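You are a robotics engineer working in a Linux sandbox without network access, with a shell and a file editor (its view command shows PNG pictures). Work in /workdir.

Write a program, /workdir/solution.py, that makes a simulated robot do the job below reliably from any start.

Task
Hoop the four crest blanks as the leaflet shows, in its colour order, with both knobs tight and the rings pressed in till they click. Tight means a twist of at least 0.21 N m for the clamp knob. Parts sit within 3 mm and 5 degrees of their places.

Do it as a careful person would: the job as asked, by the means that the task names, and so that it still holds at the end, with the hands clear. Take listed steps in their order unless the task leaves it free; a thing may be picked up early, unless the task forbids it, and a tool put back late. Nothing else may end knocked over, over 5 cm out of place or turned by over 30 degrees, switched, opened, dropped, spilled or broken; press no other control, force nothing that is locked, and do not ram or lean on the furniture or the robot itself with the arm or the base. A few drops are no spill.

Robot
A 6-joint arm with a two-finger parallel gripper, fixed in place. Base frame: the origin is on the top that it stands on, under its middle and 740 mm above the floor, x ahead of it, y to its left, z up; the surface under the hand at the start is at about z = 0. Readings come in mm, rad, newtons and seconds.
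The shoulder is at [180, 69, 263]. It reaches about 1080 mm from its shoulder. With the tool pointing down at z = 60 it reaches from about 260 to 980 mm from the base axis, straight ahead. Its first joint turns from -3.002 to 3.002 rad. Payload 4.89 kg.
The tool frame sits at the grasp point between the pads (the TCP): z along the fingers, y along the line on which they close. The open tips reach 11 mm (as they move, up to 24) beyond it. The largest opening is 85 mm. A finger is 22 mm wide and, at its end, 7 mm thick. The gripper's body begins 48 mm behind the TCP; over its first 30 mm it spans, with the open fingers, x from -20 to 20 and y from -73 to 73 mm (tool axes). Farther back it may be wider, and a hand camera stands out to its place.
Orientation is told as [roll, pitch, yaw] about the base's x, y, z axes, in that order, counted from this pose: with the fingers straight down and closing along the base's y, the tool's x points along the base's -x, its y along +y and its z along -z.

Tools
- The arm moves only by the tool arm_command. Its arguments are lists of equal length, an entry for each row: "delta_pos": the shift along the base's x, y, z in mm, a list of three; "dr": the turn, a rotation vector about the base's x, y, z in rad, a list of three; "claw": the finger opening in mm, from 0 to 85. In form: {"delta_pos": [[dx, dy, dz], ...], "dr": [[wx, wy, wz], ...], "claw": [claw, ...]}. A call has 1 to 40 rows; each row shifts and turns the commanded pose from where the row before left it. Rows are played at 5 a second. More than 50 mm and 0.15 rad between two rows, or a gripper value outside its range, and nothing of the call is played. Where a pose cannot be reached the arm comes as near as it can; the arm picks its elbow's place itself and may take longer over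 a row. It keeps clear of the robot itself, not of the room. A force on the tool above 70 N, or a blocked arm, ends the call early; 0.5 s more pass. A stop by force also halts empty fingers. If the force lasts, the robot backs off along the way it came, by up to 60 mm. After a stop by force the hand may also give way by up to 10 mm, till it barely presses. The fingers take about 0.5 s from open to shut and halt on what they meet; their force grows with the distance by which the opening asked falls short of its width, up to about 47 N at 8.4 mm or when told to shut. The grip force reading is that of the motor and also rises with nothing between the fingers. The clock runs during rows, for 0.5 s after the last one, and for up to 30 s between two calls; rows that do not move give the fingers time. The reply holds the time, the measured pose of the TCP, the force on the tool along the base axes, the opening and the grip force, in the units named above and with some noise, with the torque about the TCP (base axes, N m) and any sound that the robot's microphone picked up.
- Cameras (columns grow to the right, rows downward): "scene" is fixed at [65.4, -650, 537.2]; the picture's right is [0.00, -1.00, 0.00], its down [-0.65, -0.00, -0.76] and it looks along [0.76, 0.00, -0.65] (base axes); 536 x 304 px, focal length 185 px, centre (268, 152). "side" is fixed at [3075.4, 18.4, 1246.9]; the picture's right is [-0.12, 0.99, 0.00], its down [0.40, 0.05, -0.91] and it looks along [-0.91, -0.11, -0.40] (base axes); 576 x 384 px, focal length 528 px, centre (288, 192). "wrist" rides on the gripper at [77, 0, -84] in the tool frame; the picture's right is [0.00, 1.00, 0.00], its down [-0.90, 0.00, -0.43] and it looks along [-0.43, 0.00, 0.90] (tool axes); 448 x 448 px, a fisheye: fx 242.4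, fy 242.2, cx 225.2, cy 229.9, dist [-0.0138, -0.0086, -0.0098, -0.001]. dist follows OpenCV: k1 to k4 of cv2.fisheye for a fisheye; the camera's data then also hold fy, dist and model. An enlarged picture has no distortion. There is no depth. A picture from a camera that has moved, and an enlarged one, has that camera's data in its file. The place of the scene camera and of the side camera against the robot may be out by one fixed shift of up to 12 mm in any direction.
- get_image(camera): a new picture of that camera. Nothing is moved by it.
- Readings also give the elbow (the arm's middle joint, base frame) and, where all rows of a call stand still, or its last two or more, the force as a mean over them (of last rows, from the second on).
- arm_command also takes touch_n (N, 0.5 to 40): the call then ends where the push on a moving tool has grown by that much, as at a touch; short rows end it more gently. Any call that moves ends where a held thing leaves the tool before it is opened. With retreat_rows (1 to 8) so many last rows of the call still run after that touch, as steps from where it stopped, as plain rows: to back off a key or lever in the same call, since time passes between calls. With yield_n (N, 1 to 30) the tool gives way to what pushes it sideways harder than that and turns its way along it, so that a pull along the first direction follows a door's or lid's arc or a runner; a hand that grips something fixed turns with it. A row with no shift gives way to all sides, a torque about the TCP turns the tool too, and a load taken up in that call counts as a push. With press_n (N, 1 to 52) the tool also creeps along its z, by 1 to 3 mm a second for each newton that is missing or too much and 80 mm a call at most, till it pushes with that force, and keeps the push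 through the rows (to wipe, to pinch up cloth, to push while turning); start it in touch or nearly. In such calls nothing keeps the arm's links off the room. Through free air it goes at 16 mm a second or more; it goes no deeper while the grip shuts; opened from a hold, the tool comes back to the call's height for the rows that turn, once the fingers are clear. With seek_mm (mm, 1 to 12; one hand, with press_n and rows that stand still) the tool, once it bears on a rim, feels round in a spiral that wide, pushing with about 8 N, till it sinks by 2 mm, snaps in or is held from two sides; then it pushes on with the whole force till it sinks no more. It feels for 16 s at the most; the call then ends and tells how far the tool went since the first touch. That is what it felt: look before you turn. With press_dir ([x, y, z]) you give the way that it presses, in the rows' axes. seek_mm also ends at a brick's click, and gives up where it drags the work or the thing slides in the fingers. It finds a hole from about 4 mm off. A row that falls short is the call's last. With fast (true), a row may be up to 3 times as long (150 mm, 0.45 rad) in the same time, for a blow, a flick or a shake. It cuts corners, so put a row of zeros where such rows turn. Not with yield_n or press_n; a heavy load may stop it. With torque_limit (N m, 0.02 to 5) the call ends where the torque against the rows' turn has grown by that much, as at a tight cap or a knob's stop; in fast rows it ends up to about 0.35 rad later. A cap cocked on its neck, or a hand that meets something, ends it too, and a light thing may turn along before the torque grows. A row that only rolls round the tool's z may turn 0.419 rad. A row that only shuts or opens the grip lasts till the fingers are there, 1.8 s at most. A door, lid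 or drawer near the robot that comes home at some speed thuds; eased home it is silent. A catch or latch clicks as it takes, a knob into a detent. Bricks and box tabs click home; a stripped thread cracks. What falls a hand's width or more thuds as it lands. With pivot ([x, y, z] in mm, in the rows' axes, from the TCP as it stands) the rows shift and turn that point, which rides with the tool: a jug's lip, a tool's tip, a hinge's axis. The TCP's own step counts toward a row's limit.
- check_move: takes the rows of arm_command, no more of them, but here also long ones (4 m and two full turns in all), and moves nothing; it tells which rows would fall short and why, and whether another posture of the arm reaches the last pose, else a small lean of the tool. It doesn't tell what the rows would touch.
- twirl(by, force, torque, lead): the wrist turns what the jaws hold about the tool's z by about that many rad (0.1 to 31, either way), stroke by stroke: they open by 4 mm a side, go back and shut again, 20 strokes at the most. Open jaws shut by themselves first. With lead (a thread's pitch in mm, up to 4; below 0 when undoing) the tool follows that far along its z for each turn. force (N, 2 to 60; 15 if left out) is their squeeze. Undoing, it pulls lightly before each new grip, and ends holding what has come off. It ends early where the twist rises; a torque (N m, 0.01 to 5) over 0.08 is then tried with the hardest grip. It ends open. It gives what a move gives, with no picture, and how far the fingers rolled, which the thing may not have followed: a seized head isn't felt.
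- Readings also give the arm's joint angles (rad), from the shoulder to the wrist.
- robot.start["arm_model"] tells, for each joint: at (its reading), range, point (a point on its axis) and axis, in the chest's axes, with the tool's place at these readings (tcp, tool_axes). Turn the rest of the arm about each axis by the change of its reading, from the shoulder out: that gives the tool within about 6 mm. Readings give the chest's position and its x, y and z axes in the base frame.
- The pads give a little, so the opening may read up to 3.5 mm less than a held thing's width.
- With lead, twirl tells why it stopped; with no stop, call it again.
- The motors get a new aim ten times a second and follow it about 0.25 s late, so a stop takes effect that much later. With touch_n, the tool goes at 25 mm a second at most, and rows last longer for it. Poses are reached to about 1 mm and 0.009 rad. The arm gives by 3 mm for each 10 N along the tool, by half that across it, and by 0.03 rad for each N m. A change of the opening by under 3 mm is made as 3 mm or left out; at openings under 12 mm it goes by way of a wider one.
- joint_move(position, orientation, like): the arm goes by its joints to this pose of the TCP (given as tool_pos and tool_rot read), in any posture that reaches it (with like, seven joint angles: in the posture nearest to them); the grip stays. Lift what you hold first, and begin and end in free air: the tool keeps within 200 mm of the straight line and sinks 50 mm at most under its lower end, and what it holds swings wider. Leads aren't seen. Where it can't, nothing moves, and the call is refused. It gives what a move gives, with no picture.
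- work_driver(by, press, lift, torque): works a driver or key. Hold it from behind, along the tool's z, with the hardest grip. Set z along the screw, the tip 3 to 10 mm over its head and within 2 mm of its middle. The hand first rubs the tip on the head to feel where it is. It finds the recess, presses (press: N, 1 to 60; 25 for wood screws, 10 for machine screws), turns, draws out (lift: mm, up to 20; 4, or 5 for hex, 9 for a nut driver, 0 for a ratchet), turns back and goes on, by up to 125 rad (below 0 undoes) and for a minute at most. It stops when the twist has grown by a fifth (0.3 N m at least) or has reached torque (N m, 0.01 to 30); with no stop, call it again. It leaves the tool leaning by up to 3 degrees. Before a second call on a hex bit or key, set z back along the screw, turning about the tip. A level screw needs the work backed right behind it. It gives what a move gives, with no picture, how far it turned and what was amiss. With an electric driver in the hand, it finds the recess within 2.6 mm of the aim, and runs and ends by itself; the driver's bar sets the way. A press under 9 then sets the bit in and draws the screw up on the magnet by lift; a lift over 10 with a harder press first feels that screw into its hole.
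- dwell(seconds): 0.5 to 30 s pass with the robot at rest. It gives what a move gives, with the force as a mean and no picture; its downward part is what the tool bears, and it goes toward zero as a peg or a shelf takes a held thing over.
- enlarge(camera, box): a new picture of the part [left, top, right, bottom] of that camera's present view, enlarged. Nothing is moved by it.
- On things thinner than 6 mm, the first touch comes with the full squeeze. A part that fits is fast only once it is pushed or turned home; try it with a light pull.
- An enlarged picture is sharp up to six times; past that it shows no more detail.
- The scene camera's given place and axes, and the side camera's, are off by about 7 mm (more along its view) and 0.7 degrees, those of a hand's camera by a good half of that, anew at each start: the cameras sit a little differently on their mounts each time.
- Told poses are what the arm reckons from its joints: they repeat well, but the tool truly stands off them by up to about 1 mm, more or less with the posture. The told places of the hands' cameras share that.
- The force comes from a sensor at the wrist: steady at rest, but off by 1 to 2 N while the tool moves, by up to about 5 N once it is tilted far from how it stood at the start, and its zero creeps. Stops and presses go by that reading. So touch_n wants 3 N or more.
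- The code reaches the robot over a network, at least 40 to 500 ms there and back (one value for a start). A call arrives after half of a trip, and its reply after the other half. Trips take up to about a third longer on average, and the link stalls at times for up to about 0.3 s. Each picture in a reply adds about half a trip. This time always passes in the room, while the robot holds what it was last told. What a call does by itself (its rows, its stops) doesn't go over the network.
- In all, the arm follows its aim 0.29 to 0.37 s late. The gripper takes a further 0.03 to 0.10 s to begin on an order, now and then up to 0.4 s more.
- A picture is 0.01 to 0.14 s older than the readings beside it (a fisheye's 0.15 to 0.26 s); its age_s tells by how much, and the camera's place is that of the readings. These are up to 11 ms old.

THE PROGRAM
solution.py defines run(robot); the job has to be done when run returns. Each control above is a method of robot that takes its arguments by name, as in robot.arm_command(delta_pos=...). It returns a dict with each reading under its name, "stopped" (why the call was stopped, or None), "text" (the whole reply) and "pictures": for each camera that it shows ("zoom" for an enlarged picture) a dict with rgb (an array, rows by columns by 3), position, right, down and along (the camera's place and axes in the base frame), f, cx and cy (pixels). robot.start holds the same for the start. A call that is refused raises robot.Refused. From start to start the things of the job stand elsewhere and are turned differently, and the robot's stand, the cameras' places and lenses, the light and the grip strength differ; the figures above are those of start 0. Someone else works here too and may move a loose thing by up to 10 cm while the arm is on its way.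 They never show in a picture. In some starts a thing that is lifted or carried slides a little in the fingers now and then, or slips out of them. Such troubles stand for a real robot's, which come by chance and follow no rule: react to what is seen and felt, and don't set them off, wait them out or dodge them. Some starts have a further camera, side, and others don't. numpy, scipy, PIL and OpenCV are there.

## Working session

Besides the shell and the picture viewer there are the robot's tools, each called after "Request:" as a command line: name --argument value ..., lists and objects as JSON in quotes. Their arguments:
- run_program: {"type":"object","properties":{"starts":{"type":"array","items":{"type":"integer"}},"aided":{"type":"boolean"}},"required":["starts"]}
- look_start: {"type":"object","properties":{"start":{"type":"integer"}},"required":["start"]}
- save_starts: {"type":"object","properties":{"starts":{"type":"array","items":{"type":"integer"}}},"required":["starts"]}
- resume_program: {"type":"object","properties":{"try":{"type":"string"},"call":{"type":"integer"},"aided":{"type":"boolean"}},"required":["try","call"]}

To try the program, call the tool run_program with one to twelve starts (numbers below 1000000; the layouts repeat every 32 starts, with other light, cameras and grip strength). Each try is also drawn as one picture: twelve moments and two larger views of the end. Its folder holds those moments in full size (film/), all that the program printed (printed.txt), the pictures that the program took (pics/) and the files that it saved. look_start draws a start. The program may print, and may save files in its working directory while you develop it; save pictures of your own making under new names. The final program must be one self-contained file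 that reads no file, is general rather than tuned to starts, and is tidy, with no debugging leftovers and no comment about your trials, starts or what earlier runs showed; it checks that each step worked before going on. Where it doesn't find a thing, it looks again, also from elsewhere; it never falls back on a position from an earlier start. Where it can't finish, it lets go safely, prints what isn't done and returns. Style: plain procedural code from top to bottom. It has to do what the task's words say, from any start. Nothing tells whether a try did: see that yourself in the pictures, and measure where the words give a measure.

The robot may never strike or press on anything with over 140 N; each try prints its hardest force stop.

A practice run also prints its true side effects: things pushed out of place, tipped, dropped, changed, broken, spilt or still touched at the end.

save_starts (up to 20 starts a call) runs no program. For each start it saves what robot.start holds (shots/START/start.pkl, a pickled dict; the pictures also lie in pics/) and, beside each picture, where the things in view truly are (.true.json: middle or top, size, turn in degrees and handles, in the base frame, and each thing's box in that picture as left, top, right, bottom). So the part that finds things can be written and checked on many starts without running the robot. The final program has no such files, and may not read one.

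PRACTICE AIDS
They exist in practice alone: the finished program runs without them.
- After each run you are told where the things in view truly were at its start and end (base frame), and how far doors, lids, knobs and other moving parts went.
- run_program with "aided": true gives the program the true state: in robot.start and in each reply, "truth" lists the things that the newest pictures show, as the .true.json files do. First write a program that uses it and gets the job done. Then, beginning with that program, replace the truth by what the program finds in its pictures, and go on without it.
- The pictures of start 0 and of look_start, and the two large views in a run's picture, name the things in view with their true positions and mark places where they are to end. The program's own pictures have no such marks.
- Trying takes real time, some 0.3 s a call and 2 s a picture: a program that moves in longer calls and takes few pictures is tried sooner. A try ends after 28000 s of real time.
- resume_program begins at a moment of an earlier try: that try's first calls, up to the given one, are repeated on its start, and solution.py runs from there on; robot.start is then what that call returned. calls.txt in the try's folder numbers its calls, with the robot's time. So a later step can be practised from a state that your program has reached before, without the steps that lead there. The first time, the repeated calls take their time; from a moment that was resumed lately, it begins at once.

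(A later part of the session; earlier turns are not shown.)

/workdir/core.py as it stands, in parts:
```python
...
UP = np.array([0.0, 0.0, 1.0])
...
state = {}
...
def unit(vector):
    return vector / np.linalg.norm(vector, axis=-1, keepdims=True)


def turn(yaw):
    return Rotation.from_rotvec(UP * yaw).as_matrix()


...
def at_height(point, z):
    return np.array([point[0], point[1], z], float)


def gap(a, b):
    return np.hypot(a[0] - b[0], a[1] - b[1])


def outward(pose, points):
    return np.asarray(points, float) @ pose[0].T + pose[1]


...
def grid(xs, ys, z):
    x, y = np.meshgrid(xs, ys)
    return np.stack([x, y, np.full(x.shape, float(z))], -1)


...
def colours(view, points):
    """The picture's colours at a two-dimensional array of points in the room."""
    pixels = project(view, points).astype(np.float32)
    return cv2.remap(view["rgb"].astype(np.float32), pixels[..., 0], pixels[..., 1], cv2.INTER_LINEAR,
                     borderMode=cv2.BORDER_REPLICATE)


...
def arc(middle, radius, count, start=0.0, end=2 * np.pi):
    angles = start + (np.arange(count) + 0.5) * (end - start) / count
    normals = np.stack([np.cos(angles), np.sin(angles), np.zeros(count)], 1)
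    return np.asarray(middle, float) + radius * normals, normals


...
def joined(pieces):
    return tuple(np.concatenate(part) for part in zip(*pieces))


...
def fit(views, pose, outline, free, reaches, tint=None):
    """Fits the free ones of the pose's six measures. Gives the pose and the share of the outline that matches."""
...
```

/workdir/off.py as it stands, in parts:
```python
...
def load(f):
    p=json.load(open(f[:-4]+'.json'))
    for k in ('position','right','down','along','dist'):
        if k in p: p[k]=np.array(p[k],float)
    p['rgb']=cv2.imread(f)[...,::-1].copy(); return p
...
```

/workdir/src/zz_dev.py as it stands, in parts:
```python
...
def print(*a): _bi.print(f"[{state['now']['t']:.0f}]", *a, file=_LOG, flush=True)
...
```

```bash
cd /workdir; sed -n 31,40p runs/014_start11/calls.log | cut -c1-300; echo ...; sed -n 60,84p runs/014_start11/calls.log | cut -c1-300; echo; sed -n 118,145p runs/014_start11/calls.log | cut -c1-330; cat src/d1_pic.py src/d2_fit.py; cat viz.py
```

```text
31 enlarge {'camera': 'wrist', 'box': [186, 269, 260, 343]} 
32 67.1 arm_c  [-90.7, 30.0, -135.0] 40.0 > [510.3, -224.2, 124.6] [0.0, -0.003, 1.66] F [0.42, 0.26, -0.22] Tz 0.01 w 40.0 0.1 
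33 68.7 arm_c  [0.0, 47.0, 0.0] 40.0 > [510.1, -178.0, 124.6] [0.0, -0.003, 1.66] F [0.22, 0.46, -0.13] Tz -0.01 w 40.0 0.1 
34 enlarge {'camera': 'wrist', 'box': [237, 109, 446, 318]} 
35 enlarge {'camera': 'wrist', 'box': [9, 114, 219, 323]} 
36 70.8 arm_c  [0.5, -1.0, -61.0] 40.0 > [510.7, -178.9, 62.9] [0.0, -0.003, 1.66] F [0.31, 0.39, -0.14] Tz 0.02 w 40.0 0.1 
37 73.4 arm_c {'touch_n': 5} [0.0, 0.0, -22.0] 40.0 > [511.0, -178.8, 42.1] [0.0, -0.003, 1.66] F [0.4, 0.5, -0.2] Tz 0.0 w 40.0 0.1 
38 75.0 arm_c  [0.0, 0.0, 0.0] 15.0 > [511.0, -178.8, 42.3] [-0.002, -0.003, 1.66] F [0.07, 0.31, 0.08] Tz 0.0 w 28.2 48.7 
39 76.4 arm_c  [0.0, 0.0, 26.4] 15.0 > [510.9, -178.8, 68.6] [0.0, -0.003, 1.66] F [-0.74, 0.56, -0.84] Tz -0.02 w 14.7 0.0 stopped in row 3: the held thing left the tool; the commanded pose is now the measured one
40 78.0 arm_c  [0.0, 0.0, 0.0] 38.0 > [510.9, -178.8, 68.5] [0.0, -0.003, 1.66] F [-0.47, 0.57, -0.59] Tz -0.02 w 38.1 0.1 
...
60 121.5 arm_c  [0.0, 0.0, 26.3] 15.0 > [510.5, -178.3, 67.4] [0.002, 0.0, 1.667] F [-0.26, 0.77, -1.81] Tz -0.02 w 28.2 49.6 
61 123.5 arm_c  [-11.6, -135.4, 0.0] 15.0 > [498.8, -314.1, 67.5] [0.002, -0.002, 1.667] F [-0.08, 0.25, -1.89] Tz 0.0 w 28.2 48.7 
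62 125.0 arm_c  [-0.0, 0.0, 0.0] 15.0 > [498.8, -314.0, 67.5] [-0.004, 0.007, 1.576] F [0.67, 0.88, -1.94] Tz 0.0 w 28.2 48.8 
63 126.3 arm_c  [-0.0, 41.1, 0.0] 15.0 > [498.9, -272.8, 67.2] [-0.004, 0.005, 1.576] F [-0.32, 0.59, -1.6] Tz -0.01 w 28.2 48.7 
64 enlarge {'camera': 'wrist', 'box': [247, 167, 447, 367]} 
65 enlarge {'camera': 'wrist', 'box': [0, 165, 201, 366]} 
66 128.2 arm_c  [0.4, 0.1, -10.3] 15.0 > [499.3, -272.7, 57.0] [-0.005, -0.007, 1.576] F [-0.09, 0.2, -1.33] Tz 0.0 w 28.2 49.2 
67 129.6 arm_c  [0.0, -1.0, 0.0] 15.0 > [499.0, -274.1, 56.8] [-0.005, -0.005, 1.576] F [-0.31, 0.12, -1.02] Tz -0.01 w 28.2 48.8 
68 134.1 arm_c {'touch_n': 5} [0.0, 0.0, -20.0] 15.0 > [499.5, -274.0, 41.3] [0.0, -0.005, 1.573] F [-0.2, 0.8, 0.0] Tz 0.03 w 28.2 48.7 stopped in row 19: the force on the tool changed by as much as was asked; the commanded pose now lies on the r
69 135.7 arm_c  [0.0, 0.0, 0.0] 38.0 > [499.5, -274.0, 41.3] [0.0, -0.005, 1.573] F [0.38, 0.48, -0.03] Tz 0.03 w 38.4 0.1 
70 137.1 arm_c  [0.0, 0.0, 33.7] 40.0 > [499.5, -273.7, 74.9] [0.0, -0.005, 1.573] F [-0.27, 0.38, -0.6] Tz 0.01 w 41.3 0.1 
71 138.7 arm_c  [-0.3, -0.8, 50.0] 40.0 > [499.2, -274.3, 125.4] [0.0, -0.005, 1.573] F [-0.24, 0.22, -0.3] Tz -0.01 w 41.3 0.0 
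72 enlarge {'camera': 'wrist', 'box': [235, 111, 444, 319]} 
73 enlarge {'camera': 'wrist', 'box': [8, 110, 217, 319]} 
74 146.2 arm_c  [71.2, -66.3, -50.0] 41.5 > [570.5, -340.8, 74.6] [-0.007, -0.002, -1.562] F [-0.14, 0.04, -0.33] Tz -0.01 w 41.3 0.0 
75 enlarge {'camera': 'wrist', 'box': [149, 170, 304, 324]} 
76 147.9 arm_c  [-0.4, 0.8, -22.9] 41.5 > [569.9, -340.1, 51.7] [-0.007, -0.002, -1.56] F [0.49, 0.11, 0.14] Tz -0.01 w 41.3 0.1 
77 150.3 arm_c {'touch_n': 4} [0.0, 0.0, -20.0] 41.5 > [570.0, -340.1, 31.8] [-0.007, -0.002, -1.56] F [0.3, 0.0, 0.2] Tz 0.0 w 41.3 0.3 
78 151.9 arm_c  [0.0, 0.0, 0.0] 20.0 > [570.0, -340.1, 31.9] [-0.007, -0.002, -1.56] F [0.32, -0.03, 0.39] Tz 0.0 w 31.7 49.3 
79 153.3 arm_c  [0.0, 0.0, 44.8] 20.0 > [569.7, -339.9, 76.2] [-0.007, -0.002, -1.56] F [-0.68, 0.23, -0.28] Tz -0.02 w 31.7 48.9 
80 157.1 arm_c  [-239.0, 77.4, 0.0] 20.0 > [331.1, -262.7, 76.3] [-0.001, -0.004, 0.162] F [-0.15, 0.17, -0.61] Tz 0.0 w 31.7 49.2 
81 enlarge {'camera': 'wrist', 'box': [143, 205, 310, 373]} 
82 158.8 arm_c  [-1.5, 0.2, -11.5] 20.0 > [329.6, -262.7, 64.8] [-0.004, 0.075, 0.162] F [-0.3, 0.28, -0.15] Tz 0.0 w 31.7 48.7 
83 161.2 arm_c {'touch_n': 4} [0.0, 0.0, -8.0] 20.0 > [329.6, -262.7, 57.2] [-0.004, 0.075, 0.162] F [-0.4, 1.2, -0.2] Tz 0.02 w 31.7 48.4 
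84 165.6 arm_c {'press_n': 6, 'press_dir': [0, 0, -1], 'pivot': [1.660138243902452, -0.09203646210323768, 0.0]} [0.0, 0.0, 0.0] 20.0 > [332.7, -262.5, 56.1] [0.0, 0.068, -2.351] F [-0.7, 0.5, 5.1] Tz -0.01 w 31.7 48.3 

118 253.3 arm_c  [0.0, 0.0, 46.0] 20.0 > [569.1, -339.6, 79.0] [0.002, 0.0, -1.563] F [0.14, 0.22, -0.58] Tz -0.01 w 31.4 48.9 
119 257.1 arm_c  [-237.6, 77.0, 0.0] 20.0 > [331.9, -262.7, 79.2] [-0.003, -0.004, 0.166] F [-0.21, 0.17, -0.57] Tz -0.01 w 31.4 48.3 
120 enlarge {'camera': 'wrist', 'box': [142, 203, 309, 370]} 
121 258.7 arm_c  [-1.4, -0.0, -11.6] 20.0 > [329.9, -262.7, 67.4] [-0.004, 0.054, 0.166] F [0.57, 0.26, -0.08] Tz 0.01 w 31.4 49.2 
122 261.1 arm_c {'touch_n': 4} [0.0, 0.0, -8.0] 20.0 > [330.0, -262.8, 60.0] [-0.004, 0.054, 0.166] F [-0.4, 0.9, 0.2] Tz 0.02 w 31.4 48.9 
123 265.6 arm_c {'press_n': 6, 'press_dir': [0, 0, -1], 'pivot': [1.0300868019396603, -0.29779980745098555, 0.0]} [0.0, 0.0, 0.0] 20.0 > [331.0, -263.6, 56.8] [-0.005, 0.054, -2.356] F [-5.3, -1.8, 5.8] Tz 0.05 w 31.4 48.4 
124 267.4 arm_c {'touch_n': 6} [0.0, 0.0, 5.0] 20.0 > [331.0, -263.5, 56.8] [-0.003, 0.052, -2.36] F [-2.0, -2.0, -0.9] Tz 0.02 w 31.4 48.7 stopped in row 5: the force on the tool changed by as much as was asked; the commanded pose now lies on the ro
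125 269.0 arm_c  [0.0, 0.0, 0.0] 44.0 > [331.6, -262.9, 56.9] [-0.002, 0.061, -2.36] F [0.0, -0.31, -0.63] Tz 0.02 w 44.2 0.1 
126 270.4 arm_c  [0.0, 0.0, 18.2] 44.0 > [331.6, -262.4, 75.2] [-0.002, 0.061, -2.36] F [0.22, 0.28, -0.83] Tz -0.02 w 44.2 0.0 
127 273.6 arm_c  [0.2, 0.7, 20.0] 44.0 > [332.2, -261.8, 94.9] [0.002, 0.005, -1.129] F [0.01, -0.14, -0.34] Tz 0.0 w 44.2 0.0 
128 enlarge {'camera': 'wrist', 'box': [158, 184, 290, 315]} 
129 275.3 arm_c  [-0.0, 0.0, -22.8] 44.0 > [331.6, -261.3, 72.3] [0.002, 0.005, -1.129] F [0.42, 0.19, -0.1] Tz 0.01 w 44.2 0.1 
130 276.7 arm_c  [0.0, -1.0, 0.0] 44.0 > [332.2, -262.1, 72.3] [0.002, 0.005, -1.129] F [0.16, 0.05, -0.27] Tz 0.01 w 44.2 0.1 
131 278.1 arm_c  [-1.0, -1.0, 0.0] 44.0 > [330.7, -263.4, 72.4] [0.002, 0.005, -1.129] F [0.44, 0.24, 0.19] Tz 0.01 w 44.2 0.1 
132 280.5 arm_c {'touch_n': 4} [0.0, 0.0, -20.0] 44.0 > [331.2, -264.0, 52.2] [0.002, 0.005, -1.129] F [0.5, 0.2, -0.1] Tz 0.01 w 44.2 0.1 
133 347.6 twirl {'by': 25, 'force': 20, 'torque': 0.3, 'lead': 1.25}   > [331.9, -262.6, 47.8] [0.0, -0.001, 2.538] F [0.07, 0.18, -0.02] Tz 0.01 w 47.7 0.0 fingers rolled: 18.326 strokes: 7
134 417.1 twirl {'by': 25, 'force': 20, 'torque': 0.3, 'lead': 1.25}   > [331.7, -262.3, 45.3] [0.002, 0.005, -0.386] F [-0.03, -0.02, -0.2] Tz 0.01 w 48.0 0.1 fingers rolled: 13.369 strokes: 7 stopped: the twist at the wrist rose to the torque asked for
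135 418.5 arm_c  [0.0, 0.0, 0.0] 44.0 > [331.7, -262.3, 45.2] [0.002, 0.005, -0.386] F [0.01, 0.02, -0.24] Tz 0.01 w 44.2 0.1 
136 419.9 arm_c  [-0.5, -0.5, 0.0] 44.0 > [330.7, -262.9, 45.3] [0.002, 0.005, -0.386] F [-0.39, 0.16, -0.34] Tz 0.0 w 44.2 0.0 
137 421.5 arm_c  [0.0, 0.0, 49.7] 44.0 > [330.8, -262.8, 95.0] [-0.004, -0.002, -0.386] F [-0.09, 0.49, -0.66] Tz -0.02 w 44.2 0.0 
138 enlarge {'camera': 'wrist', 'box': [163, 181, 290, 308]} 
139 426.3 arm_c  [472.9, -174.7, -20.0] 41.5 > [803.9, -437.1, 74.3] [-0.002, 0.005, -0.688] F [0.61, 0.3, 0.09] Tz 0.0 w 40.6 0.2 
140 enlarge {'camera': 'wrist', 'box': [149, 170, 303, 325]} 
141 428.0 arm_c  [2.3, -2.4, -22.9] 41.5 > [806.8, -439.8, 51.8] [-0.002, 0.005, -0.688] F [0.35, -0.08, -0.26] Tz 0.0 w 40.6 0.1 
142 430.4 arm_c {'touch_n': 4} [0.0, 0.0, -20.0] 41.5 > [806.8, -439.4, 31.1] [-0.002, 0.005, -0.688] F [-0.1, 0.4, 0.3] Tz 0.0 w 40.6 0.1 
143 432.0 arm_c  [0.0, 0.0, 0.0] 20.0 > [806.8, -439.5, 32.1] [-0.002, 0.005, -0.688] F [-0.05, 0.51, -0.06] Tz 0.0 w 32.0 48.9 
144 433.6 arm_c  [0.0, 0.0, 45.0] 20.0 > [806.3, -439.8, 76.8] [-0.002, 0.002, -0.688] F [-0.38, 0.93, -0.81] Tz -0.01 w 32.0 48.5 
145 436.8 arm_c  [-139.5, 177.4, 0.0] 20.0 > [666.8, -262.5, 76.9] [0.002, 0.005, 0.686] F [0.06, 0.01, -0.42] Tz 0.02 w 32.0 49.1 

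# ---------------------------------------------------------------- pictures

def corrected(picture, mount):
    """The picture with the camera's place and axes set right by the error of its mount."""
    axes = np.array([picture["right"], picture["down"], picture["along"]], float)
    view = dict(picture)
    view["eye"] = np.asarray(picture["position"], float) + mount[:3] @ axes
    view["axes"] = Rotation.from_rotvec(-mount[3:]).as_matrix() @ axes
    return view


def project(view, points):
    x, y, z = np.moveaxis((points - view["eye"]) @ view["axes"].T, -1, 0)
    if view.get("dist") is None:
        z = np.maximum(z, 1e-3)
        return np.stack([view["cx"] + view["f"] * x / z, view["cy"] + view["f"] * y / z], -1)
    side = np.hypot(x, y) + 1e-9
    angle = np.minimum(np.arctan2(side, z), 1.3)
    bent = angle * (1 + sum(k * angle ** (2 * i + 2) for i, k in enumerate(view["dist"]))) / side
    return np.stack([view["cx"] + view["f"] * x * bent, view["cy"] + view["fy"] * y * bent], -1)


def behind_hand(view, points):
    """Which of these points the gripper hides from its own camera."""
    eye = inward(view["hand"], view["eye"])
    ray = inward(view["hand"], points) - eye
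    half, tip = view["opening"] / 2, -tip_reach(view["opening"])
    boxes = [((-21, -75, 51), (21, 75, 83))]
    for side in (1, -1):
        for x, inner, outer, low, high in ((12, half - 0.3, half + 8, tip - 0.5, tip + 40),
                                           (14, half + 4, half + 18, tip + 24, 30),
                                           (20, half - 1, 75, tip + 42, 40), (20, half / 2 + 2, 75, 38, 51)):
            boxes.append(((-x, min(side * inner, side * outer), low), (x, max(side * inner, side * outer), high)))
    hidden = np.zeros(ray.shape[:-1], bool)
    ray = np.where(np.abs(ray) < 1e-6, 1e-6, ray)
    for low, high in boxes:
        a, b = (np.array(low) - eye) / ray, (np.array(high) - eye) / ray
        enter, leave = np.minimum(a, b).max(-1), np.maximum(a, b).min(-1)
        hidden |= (enter < leave) & (enter < 1) & (leave > 0)
    return hidden


def in_sight(view, points):
    pixels = project(view, points)
    rows, columns = view["rgb"].shape[:2]
    inside = (pixels > 1).all(-1) & (pixels[..., 0] < columns - 2) & (pixels[..., 1] < rows - 2)
    if view.get("dist") is not None:
        inside &= np.hypot(pixels[..., 0] - view["cx"], pixels[..., 1] - view["cy"]) < 0.97 * view["f"]
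    return inside & ~behind_hand(view, points)


def colours(view, points):
    """The picture's colours at a two-dimensional array of points in the room."""
    pixels = project(view, points).astype(np.float32)
    return cv2.remap(view["rgb"].astype(np.float32), pixels[..., 0], pixels[..., 1], cv2.INTER_LINEAR,
                     borderMode=cv2.BORDER_REPLICATE)


def as_view(picture):
    view = corrected(picture, state["mount"])
    view["hand"], view["opening"] = hand(), state["now"]["width"]
    return view


def wide_view():
    return as_view(state["robot"].get_image(camera="wrist")["pictures"]["wrist"])


def close_view(point, radius):
    """An enlarged picture of the ball of this radius about the point."""
    rotation, position = hand()
    lens = dict(state["lens"], eye=position + rotation @ state["lens"]["eye"], axes=state["lens"]["axes"] @ rotation.T)
    middle = project(lens, point)
    half = np.clip(lens["f"] * radius / np.linalg.norm(point - lens["eye"]), 37, 150)
    middle = np.clip(middle, half, np.array(lens["rgb"].shape[1::-1]) - half - 1)
    box = [int(round(v)) for v in (*(middle - half), *(middle + half))]
    return as_view(state["robot"].enlarge(camera="wrist", box=box)["pictures"]["zoom"])


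def redness(rgb):
    return (rgb[..., 0] - 2 * rgb[..., 1] + rgb[..., 2] - 2 * np.maximum(rgb[..., 2] - rgb[..., 1], 0)) / (rgb.mean(-1) + 20)


def greenness(rgb):
    return (rgb[..., 1] - np.maximum(rgb[..., 0], rgb[..., 2])) / (rgb.mean(-1) + 20)


def bars(mask, points, least):
    """The blobs of a mask over a grid of points, each as (middle, direction, length, width, its points)."""
    count, labels = cv2.connectedComponents(mask.astype(np.uint8))
    found = []
    for index in np.flatnonzero(np.bincount(labels.ravel(), minlength=count)[1:] >= least) + 1:
        spots = points[labels == index]
        axes = np.linalg.svd(spots - spots.mean(0), full_matrices=False)[2][:2]
        low, high = np.percentile((spots - spots.mean(0)) @ axes.T, [0.5, 99.5], axis=0)
        found.append((spots.mean(0) + (low + high) / 2 @ axes, axes[0], *(high - low), spots))
    return found


# ---------------------------------------------------------------- fitting outlines

def arc(middle, radius, count, start=0.0, end=2 * np.pi):
    angles = start + (np.arange(count) + 0.5) * (end - start) / count
    normals = np.stack([np.cos(angles), np.sin(angles), np.zeros(count)], 1)
    return np.asarray(middle, float) + radius * normals, normals


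def line(start, end, normal, count):
    return np.linspace(start, end, count), np.tile(np.asarray(normal, float), (count, 1))


def joined(pieces):
    return tuple(np.concatenate(part) for part in zip(*pieces))


def faces(points, normals, eye):
    return ((eye - points) * normals).sum(-1) > 0


def silhouette(points, normals, eye, depth, rounding):
    """Where a wall with these top edges and rounded corners ends for the eye; walls seen at a graze are left out."""
    facing = (unit(eye - points) * normals).sum(-1)
    cores = points - rounding * normals - np.outer(np.where(facing > 0, depth - rounding, rounding), UP)
    aside = unit(np.cross(np.cross(UP, normals), eye - cores))
    clear = (facing < 0.02) | (facing > 0.2)
    return (cores + rounding * aside)[clear], normals[clear]


def round_outline(kind):
    """The outline of a round part about the middle of its top, as a function of the eye's place."""
    def outline(eye):
        pieces = [arc([0, 0, 0], radius, int(30 + 2 * radius)) for radius in PARTS[kind]["circles"]]
        radius, sign = PARTS[kind]["foot"]
        points, normals = arc([0, 0, -PARTS[kind]["height"]], radius, 60)
        shown = sign * (unit(eye - points) * normals).sum(-1) > 0.2
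        return joined(pieces + [(points[shown], normals[shown])])
    return outline


def frame_outline(eye):
    """Where the frame's green ends, about the middle of its underside, less what its collars hide."""
    pieces = []
    for sign in (1, -1):
        pieces.append(line([-183, 29 * sign, FRAME_THICK], [183, 29 * sign, FRAME_THICK], [0, sign, 0], 120))
        pieces.append(line([186 * sign, -26, FRAME_THICK], [186 * sign, 26, FRAME_THICK], [sign, 0, 0], 24))
    pieces = [silhouette(*piece, eye, FRAME_THICK, state.get("rho", 0.0)) for piece in pieces]
    for socket in SOCKETS:
        points, normals = arc(socket + UP * FRAME_THICK, 17.0, 60)
        pieces.append(silhouette(points, -normals, eye, FRAME_THICK, 0.0))
    points, normals = joined(pieces)
    free = np.ones(len(points), bool)
    for z in np.linspace(FRAME_THICK, COLLAR_TOP + 1, 9):
        passing = points + (eye - points) * ((z - points[:, 2]) / (eye[2] - points[:, 2]))[:, None]
        for socket in SOCKETS:
            x, y = np.abs(passing - socket)[:, :2].T
            free &= ~((np.abs(np.hypot(x, y) - 24.3) < 2.7) & (x > 11))
    return points[free], normals[free]


def fence_outline(eye):
    pieces = [line([-127, y, FENCE_TOP], [127, y, FENCE_TOP], [0, y - 35, 0], 100) for y in (30, 40)]
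    pieces += [line([x, 32, FENCE_TOP], [x, 38, FENCE_TOP], [x, 0, 0], 12) for x in (-130, 130)]
    points, normals = joined(pieces)
    return silhouette(points, unit(normals), eye, FENCE_TOP - PLATE_TOP, 2.1)


def find_edges(view, pose, outline, reach, tint):
    """Looks across the outline for edges: where the tint ends or, with no tint, where the colour changes.

    Gives the outline's points and directions, the pixels' rays in the camera's axes, and how many points
    were in sight.
    """
    points, normals = outline(inward(pose, view["eye"]))
    shown = in_sight(view, outward(pose, points + normals * reach)) & in_sight(view, outward(pose, points - normals * reach))
    points, normals = points[shown], normals[shown]
    if not len(points):
        return points, normals, normals, 0
    pixel = np.linalg.norm(outward(pose, points.mean(0)) - view["eye"]) / view["f"]
    step = pixel / 2
    margin = 5
    offsets = np.arange(-np.ceil(reach / step) - margin, np.ceil(reach / step) + margin + 1) * step
    rgb = colours(view, outward(pose, points[:, None] + normals[:, None] * offsets[:, None]))
    if tint is None:
        slope = np.linalg.norm(ndimage.gaussian_filter1d(np.log(rgb + 25), 1.6, axis=1, order=1), axis=-1)
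    else:
        slope = -ndimage.gaussian_filter1d(tint(rgb), 1.6, axis=1, order=1)
    peaks = (slope >= np.roll(slope, 1, 1)) & (slope > np.roll(slope, -1, 1)) & (np.abs(offsets) <= reach + step)
    best = (slope * peaks * np.exp(-0.5 * (offsets / reach) ** 2))[:, 1:-1].argmax(1) + 1
    before, top, after = (slope[np.arange(len(best)), best + k] for k in (-1, 0, 1))
    found = peaks[np.arange(len(best)), best] & (top > 0.012)
    offset = offsets[best] + step * 0.5 * (before - after) / np.minimum(before - 2 * top + after, -1e-9)
    rays = unit(outward(pose, points + normals * offset[:, None]) - view["eye"]) @ view["axes"].T
    return points[found], np.cross(UP, normals[found]), rays[found], len(points)


def misses(view, pose, edges):
    """How far each ray passes by its piece of the outline."""
    points, tangents, rays, _ = edges
    return ((outward(pose, points) - view["eye"]) * unit(np.cross(rays @ view["axes"], tangents @ pose[0].T))).sum(1)


def shifted(pose, change):
    """The pose after a shift and a turn, both in its own axes."""
    return pose[0] @ Rotation.from_rotvec(change[3:]).as_matrix(), pose[1] + pose[0] @ change[:3]


def fit(views, pose, outline, free, reaches, tint=None):
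    """Fits the free ones of the pose's six measures. Gives the pose and the share of the outline that matches."""
    free = list(free)
    scale = np.array([1, 1, 1, 0.02, 0.02, 0.02])[free]
    share = 0.0
    for reach in reaches:
        edges = [find_edges(view, pose, outline, reach, tint) for view in views]
        if sum(len(edge[0]) for edge in edges) < 15:
            return pose, 0.0

        def moved(values):
            change = np.zeros(6)
            change[free] = values * scale
            return shifted(pose, change)

        def residuals(values):
            trial = moved(values)
            return np.concatenate([misses(view, trial, edge) for view, edge in zip(views, edges)] + [0.03 * values])

        result = least_squares(residuals, np.zeros(len(free)), loss="cauchy", f_scale=reach / 4, max_nfev=25)
        pose = moved(result.x)
        share = (np.abs(result.fun[:-len(free)]) < 0.4 * reach).sum() / sum(edge[3] for edge in edges)
    return pose, share


def edge_field(rgb, blur, floor):
    """Edges as complex numbers: the angle is twice that of the edge's normal, the size tends to 1."""
    rise_y, rise_x = np.gradient(cv2.GaussianBlur(np.log(rgb + 25), (0, 0), blur), axis=(0, 1))
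    rise = rise_x + 1j * rise_y
    strength = np.sqrt((np.abs(rise) ** 2).sum(-1)) + 1e-9
    return (rise ** 2).sum(-1) / strength / (strength + floor)


def match(field, points, normals, step):
    """For each cell of the field, how well an outline about it lies along the edges."""
    half = int(np.abs(points[:, :2]).max() / step) + 2
    kernel = np.zeros((2 * half + 1, 2 * half + 1), complex)
    cells = np.round(points[:, :2] / step).astype(int) + half
    np.add.at(kernel, (cells[:, 1], cells[:, 0]), (normals[:, 0] + 1j * normals[:, 1]) ** 2 / len(points))
    return sum(cv2.filter2D(np.float32(a), -1, np.float32(b), borderType=cv2.BORDER_CONSTANT)
               for a, b in ((field.real, kernel.real), (field.imag, kernel.imag)))


def spot(view, pose, outline, span, step=0.4):
    """Slides the outline over its own plane, up to span either way. Gives the best pose and its score."""
    eye = inward(pose, view["eye"])
    points, normals = outline(eye)
    points = points + (eye - points) * (points[:, 2] / (points[:, 2] - eye[2]))[:, None]
    size = np.ceil((span + np.abs(points).max()) / step)
    plane = grid(np.arange(-size, size + 1) * step, np.arange(-size, size + 1) * step, 0)
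    room = outward(pose, plane)
    seen = cv2.resize(np.uint8(in_sight(view, room[::4, ::4])), room.shape[1::-1], interpolation=cv2.INTER_NEAREST)
    scores = match(edge_field(colours(view, room), 1.0, 0.04) * seen, points, normals, step)
    scores[np.abs(plane).max(-1) > span] = -1
    best = np.unravel_index(scores.argmax(), scores.shape)
    return (pose[0], room[best]), float(scores[best])

from core import *
def overlay(v,pose,outline,edges=None,k=2,crop=None):
    im=cv2.resize(v['rgb'][...,::-1],None,fx=k,fy=k,interpolation=cv2.INTER_CUBIC).copy()
    P,_=outline(inward(pose,v['eye']))
    for u in project(v,outward(pose,P)): cv2.circle(im,tuple(np.round((u+.5)*k-.5).astype(int).clip(-9,9999).tolist()),1,(255,0,0),-1)
    if edges is not None and len(edges[0]):
        for u in project(v,v['eye']+100*edges[2]@v['axes']): cv2.circle(im,tuple(np.round((u+.5)*k-.5).astype(int).tolist()),1,(0,255,255),-1)
    return im
```

```bash
cd /workdir; cat > t10.py <<'E'
import pickle,sys
from viz import *
import core
np.set_printoptions(suppress=True,precision=2,linewidth=200)
d=pickle.load(open('runs/014_start11/dump.pkl','rb'))
state.update(d['state'])
ims=[]
for v in d['views']:
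    if v['call'] in (75,81,88,120,128,138,140,146):
        T=[t for t in v['truth'] if 'knob' in t['name']]
        print(v['call'],v['rgb'].shape,v['hand'][1],[ {k:t[k] for k in t if k not in('box','size')} for t in T])
        ims.append(cv2.resize(v['rgb'][...,::-1],(448,448)))
cv2.imwrite('v/a.png',np.vstack([np.hstack(ims[:4]),np.hstack(ims[4:])]))
E
python3 t10.py
```

```text
75 (448, 448, 3) [ 570.5 -340.8   74.6] [{'name': 'clamp knob', 'centre': [571.0, -340.0, 11.0], 'yaw': 99.0, 'tilt': 0, 'foot_top_z': [0.0, 22.0]}, {'name': 'clamp knob', 'centre': [807.0, -440.0, 11.0], 'yaw': -164.0, 'tilt': 0, 'foot_top_z': [0.0, 22.0]}]
81 (448, 448, 3) [ 331.1 -262.7   76.3] [{'name': 'clamp knob', 'centre': [331.0, -263.0, 55.0], 'yaw': -162.0, 'tilt': 0, 'foot_top_z': [44.0, 67.0]}, {'name': 'clamp knob', 'centre': [807.0, -440.0, 11.0], 'yaw': -164.0, 'tilt': 0, 'foot_top_z': [0.0, 22.0]}]
88 (448, 448, 3) [ 329.  -262.    74.6] [{'name': 'clamp knob', 'centre': [327.0, -263.0, 54.0], 'yaw': -159.0, 'tilt': 4, 'foot_top_z': [42.0, 66.0]}, {'name': 'clamp knob', 'centre': [807.0, -440.0, 11.0], 'yaw': -164.0, 'tilt': 0, 'foot_top_z': [0.0, 22.0]}]
120 (448, 448, 3) [ 331.9 -262.7   79.2] [{'name': 'clamp knob', 'centre': [331.0, -263.0, 57.0], 'yaw': -158.0, 'tilt': 1, 'foot_top_z': [46.0, 68.0]}, {'name': 'clamp knob', 'centre': [807.0, -440.0, 11.0], 'yaw': -164.0, 'tilt': 0, 'foot_top_z': [0.0, 22.0]}]
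128 (448, 448, 3) [ 332.2 -261.8   94.9] [{'name': 'clamp knob', 'centre': [332.0, -263.0, 34.0], 'yaw': 58.0, 'tilt': 0, 'foot_top_z': [23.0, 45.0]}, {'name': 'clamp knob', 'centre': [807.0, -440.0, 11.0], 'yaw': -164.0, 'tilt': 0, 'foot_top_z': [0.0, 22.0]}]
138 (448, 448, 3) [ 330.8 -262.8   95. ] [{'name': 'clamp knob', 'centre': [332.0, -263.0, 28.0], 'yaw': 52.0, 'tilt': 0, 'foot_top_z': [17.0, 39.0]}, {'name': 'clamp knob', 'centre': [807.0, -440.0, 11.0], 'yaw': -164.0, 'tilt': 0, 'foot_top_z': [0.0, 22.0]}]
140 (448, 448, 3) [ 803.9 -437.1   74.3] [{'name': 'clamp knob', 'centre': [332.0, -263.0, 28.0], 'yaw': 52.0, 'tilt': 0, 'foot_top_z': [17.0, 39.0]}, {'name': 'clamp knob', 'centre': [807.0, -440.0, 11.0], 'yaw': -164.0, 'tilt': 0, 'foot_top_z': [0.0, 22.0]}]
146 (448, 448, 3) [ 666.8 -262.5   76.9] [{'name': 'clamp knob', 'centre': [332.0, -263.0, 28.0], 'yaw': 52.0, 'tilt': 0, 'foot_top_z': [17.0, 39.0]}, {'name': 'clamp knob', 'centre': [667.0, -263.0, 56.0], 'yaw': -85.0, 'tilt': 0, 'foot_top_z': [45.0, 67.0]}]
```

View /workdir/v/a.png

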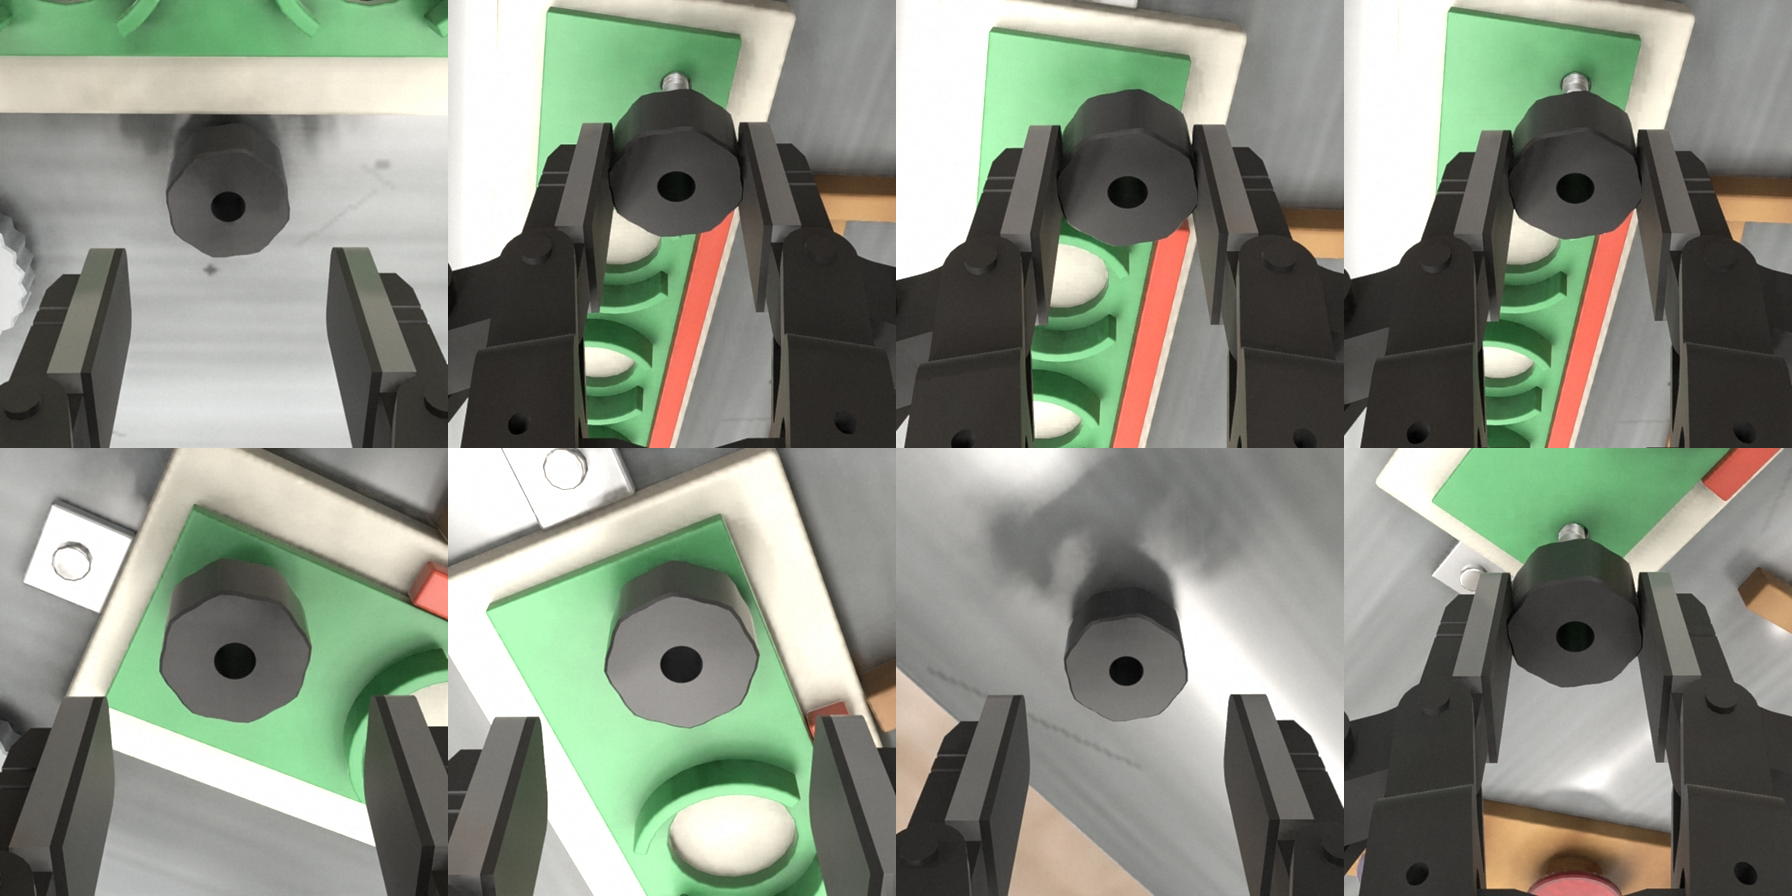

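```bash
cd /workdir; cat > t10.py <<'E'
import pickle,sys
from viz import *
import core
np.set_printoptions(suppress=True,precision=2,linewidth=200)
d=pickle.load(open('runs/014_start11/dump.pkl','rb'))
state.update(d['state'])
ims=[]
Z={75:22,81:66.4,128:45,138:39,140:22,146:66.7}
for v in d['views']:
    if v['call'] in Z:
        T=[t for t in v['truth'] if 'knob' in t['name']]
        t=min(T,key=lambda t:gap(t['centre'],v['hand'][1]))
        pose=(np.eye(3),at_height(t['centre'],Z[v['call']]))
        hole=lambda eye: arc([0,0,0],4.35,60)
        pose,sh=fit([v],pose,hole,(0,1),(2,1,.5))
        print(v['call'],pose[1],sh,t['yaw'])
        pose=(turn(np.radians(t['yaw'])),pose[1])
        g=grid(np.arange(-20,20,.07),np.arange(20,-20,-.07),0)
        im=colours(v,outward(pose,g))
        im=(255*(im/255)**.6).astype(np.uint8)[...,::-1].copy()
        c=(int(20/.07),int(20/.07))
        for r in (4.35,15,16): cv2.circle(im,c,int(r/.07),(0,0,255),1)
        ims.append(im)
cv2.imwrite('v/a.png',np.vstack([np.hstack(ims[:3]),np.hstack(ims[3:])]))
E
python3 t10.py
```

```text
75 [ 570.04 -340.3    22.  ] 1.0 99.0
81 [ 330.49 -263.23   66.4 ] 1.0 -162.0
128 [ 331.88 -263.13   45.  ] 1.0 58.0
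138 [ 331.81 -262.67   39.  ] 1.0 52.0
140 [ 806.41 -439.87   22.  ] 0.95 -164.0
146 [ 666.37 -263.11   66.7 ] 1.0 -85.0
```

View /workdir/v/a.png

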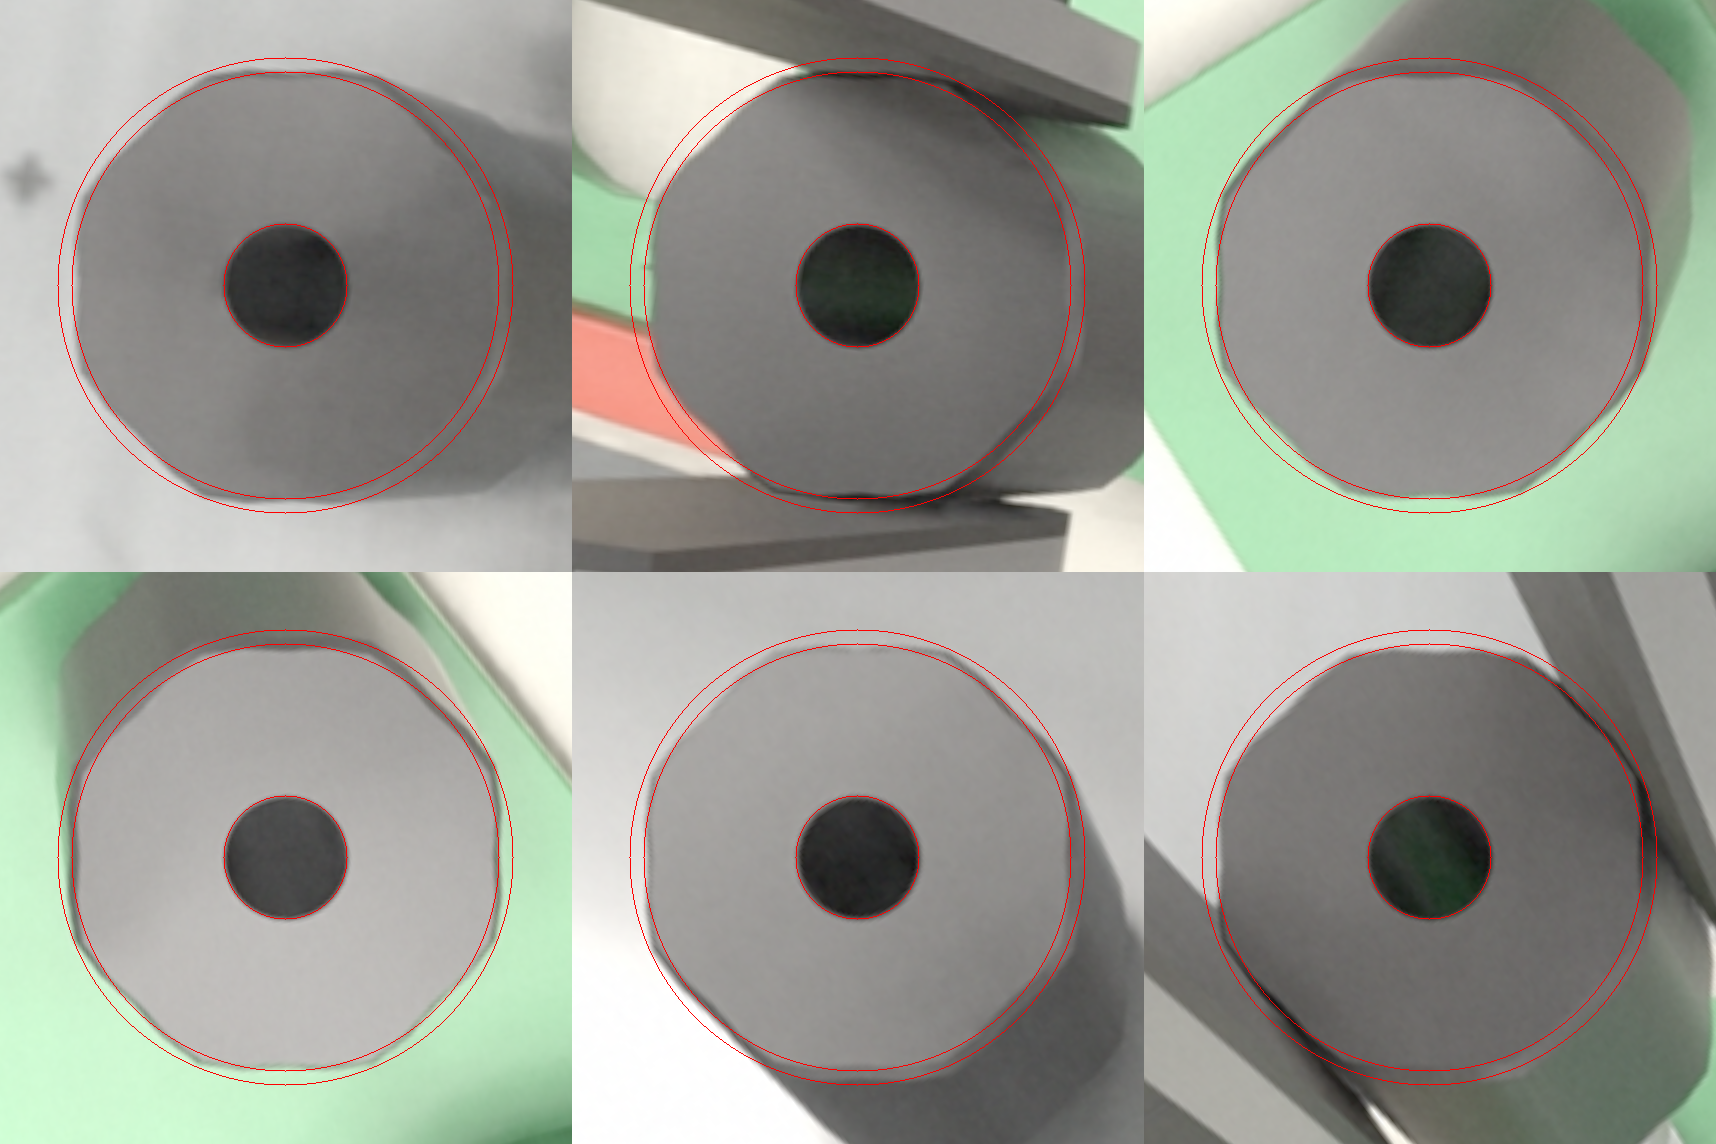

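```bash
cd /workdir; cat > t10.py <<'E'
import pickle,sys
from viz import *
import core
np.set_printoptions(suppress=True,precision=2,linewidth=200)
d=pickle.load(open('runs/014_start11/dump.pkl','rb'))
state.update(d['state'])
Z={75:22,81:66.4,120:68,128:45,138:39,140:22,146:66.7}
for v in d['views']:
    if v['call'] in Z:
        T=[t for t in v['truth'] if 'knob' in t['name']]
        t=min(T,key=lambda t:gap(t['centre'],v['hand'][1]))
        pose=(np.eye(3),at_height(t['centre'],Z[v['call']]))
        hole=lambda eye: arc([0,0,0],4.35,60)
        p,sh=fit([v],pose,hole,(0,1,2),(2,1,.5,.4))
        out=[round(p[1][2]-Z[v['call']],2)]
        def lob(eye):
            a=np.arange(96)*2*np.pi/96+np.pi/96
            w=np.abs((a/(np.pi/4))%1-.5)*2
            r=15.7-1.05*(1-(1-w)**1.6)
            P=np.stack([r*np.cos(a),r*np.sin(a),0*a],1); N=unit(np.cross(np.roll(P,-1,0)-np.roll(P,1,0),UP))
            return P,N
        p=(turn(np.radians(t['yaw'])),p[1])
        p2,sh=fit([v],p,lambda e:joined([lob(e),hole(e)]),(0,1,2,5),(1.2,.7,.5,.5))
        out.append(round(p2[1][2]-Z[v['call']],2))
        print(v['call'],out,sh, np.linalg.norm(v['eye']-pose[1]))
E
python3 t10.py
```

```text
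75 [np.float64(-3.0), np.float64(-0.73)] 0.8076923076923077 159.92895278476828
81 [np.float64(-2.37), np.float64(-1.11)] 0.9533333333333334 125.08339432720202
120 [np.float64(-2.37), np.float64(-1.2)] 0.9527027027027027 125.66873327636354
128 [np.float64(-2.45), np.float64(-0.31)] 0.8333333333333334 158.69459366995576
138 [np.float64(-3.12), np.float64(-0.17)] 0.8846153846153846 164.12946490838672
140 [np.float64(-4.71), np.float64(-0.28)] 0.7371794871794872 162.4592174329703
146 [np.float64(-1.79), np.float64(-0.99)] 0.9407894736842105 125.60536915245235
```

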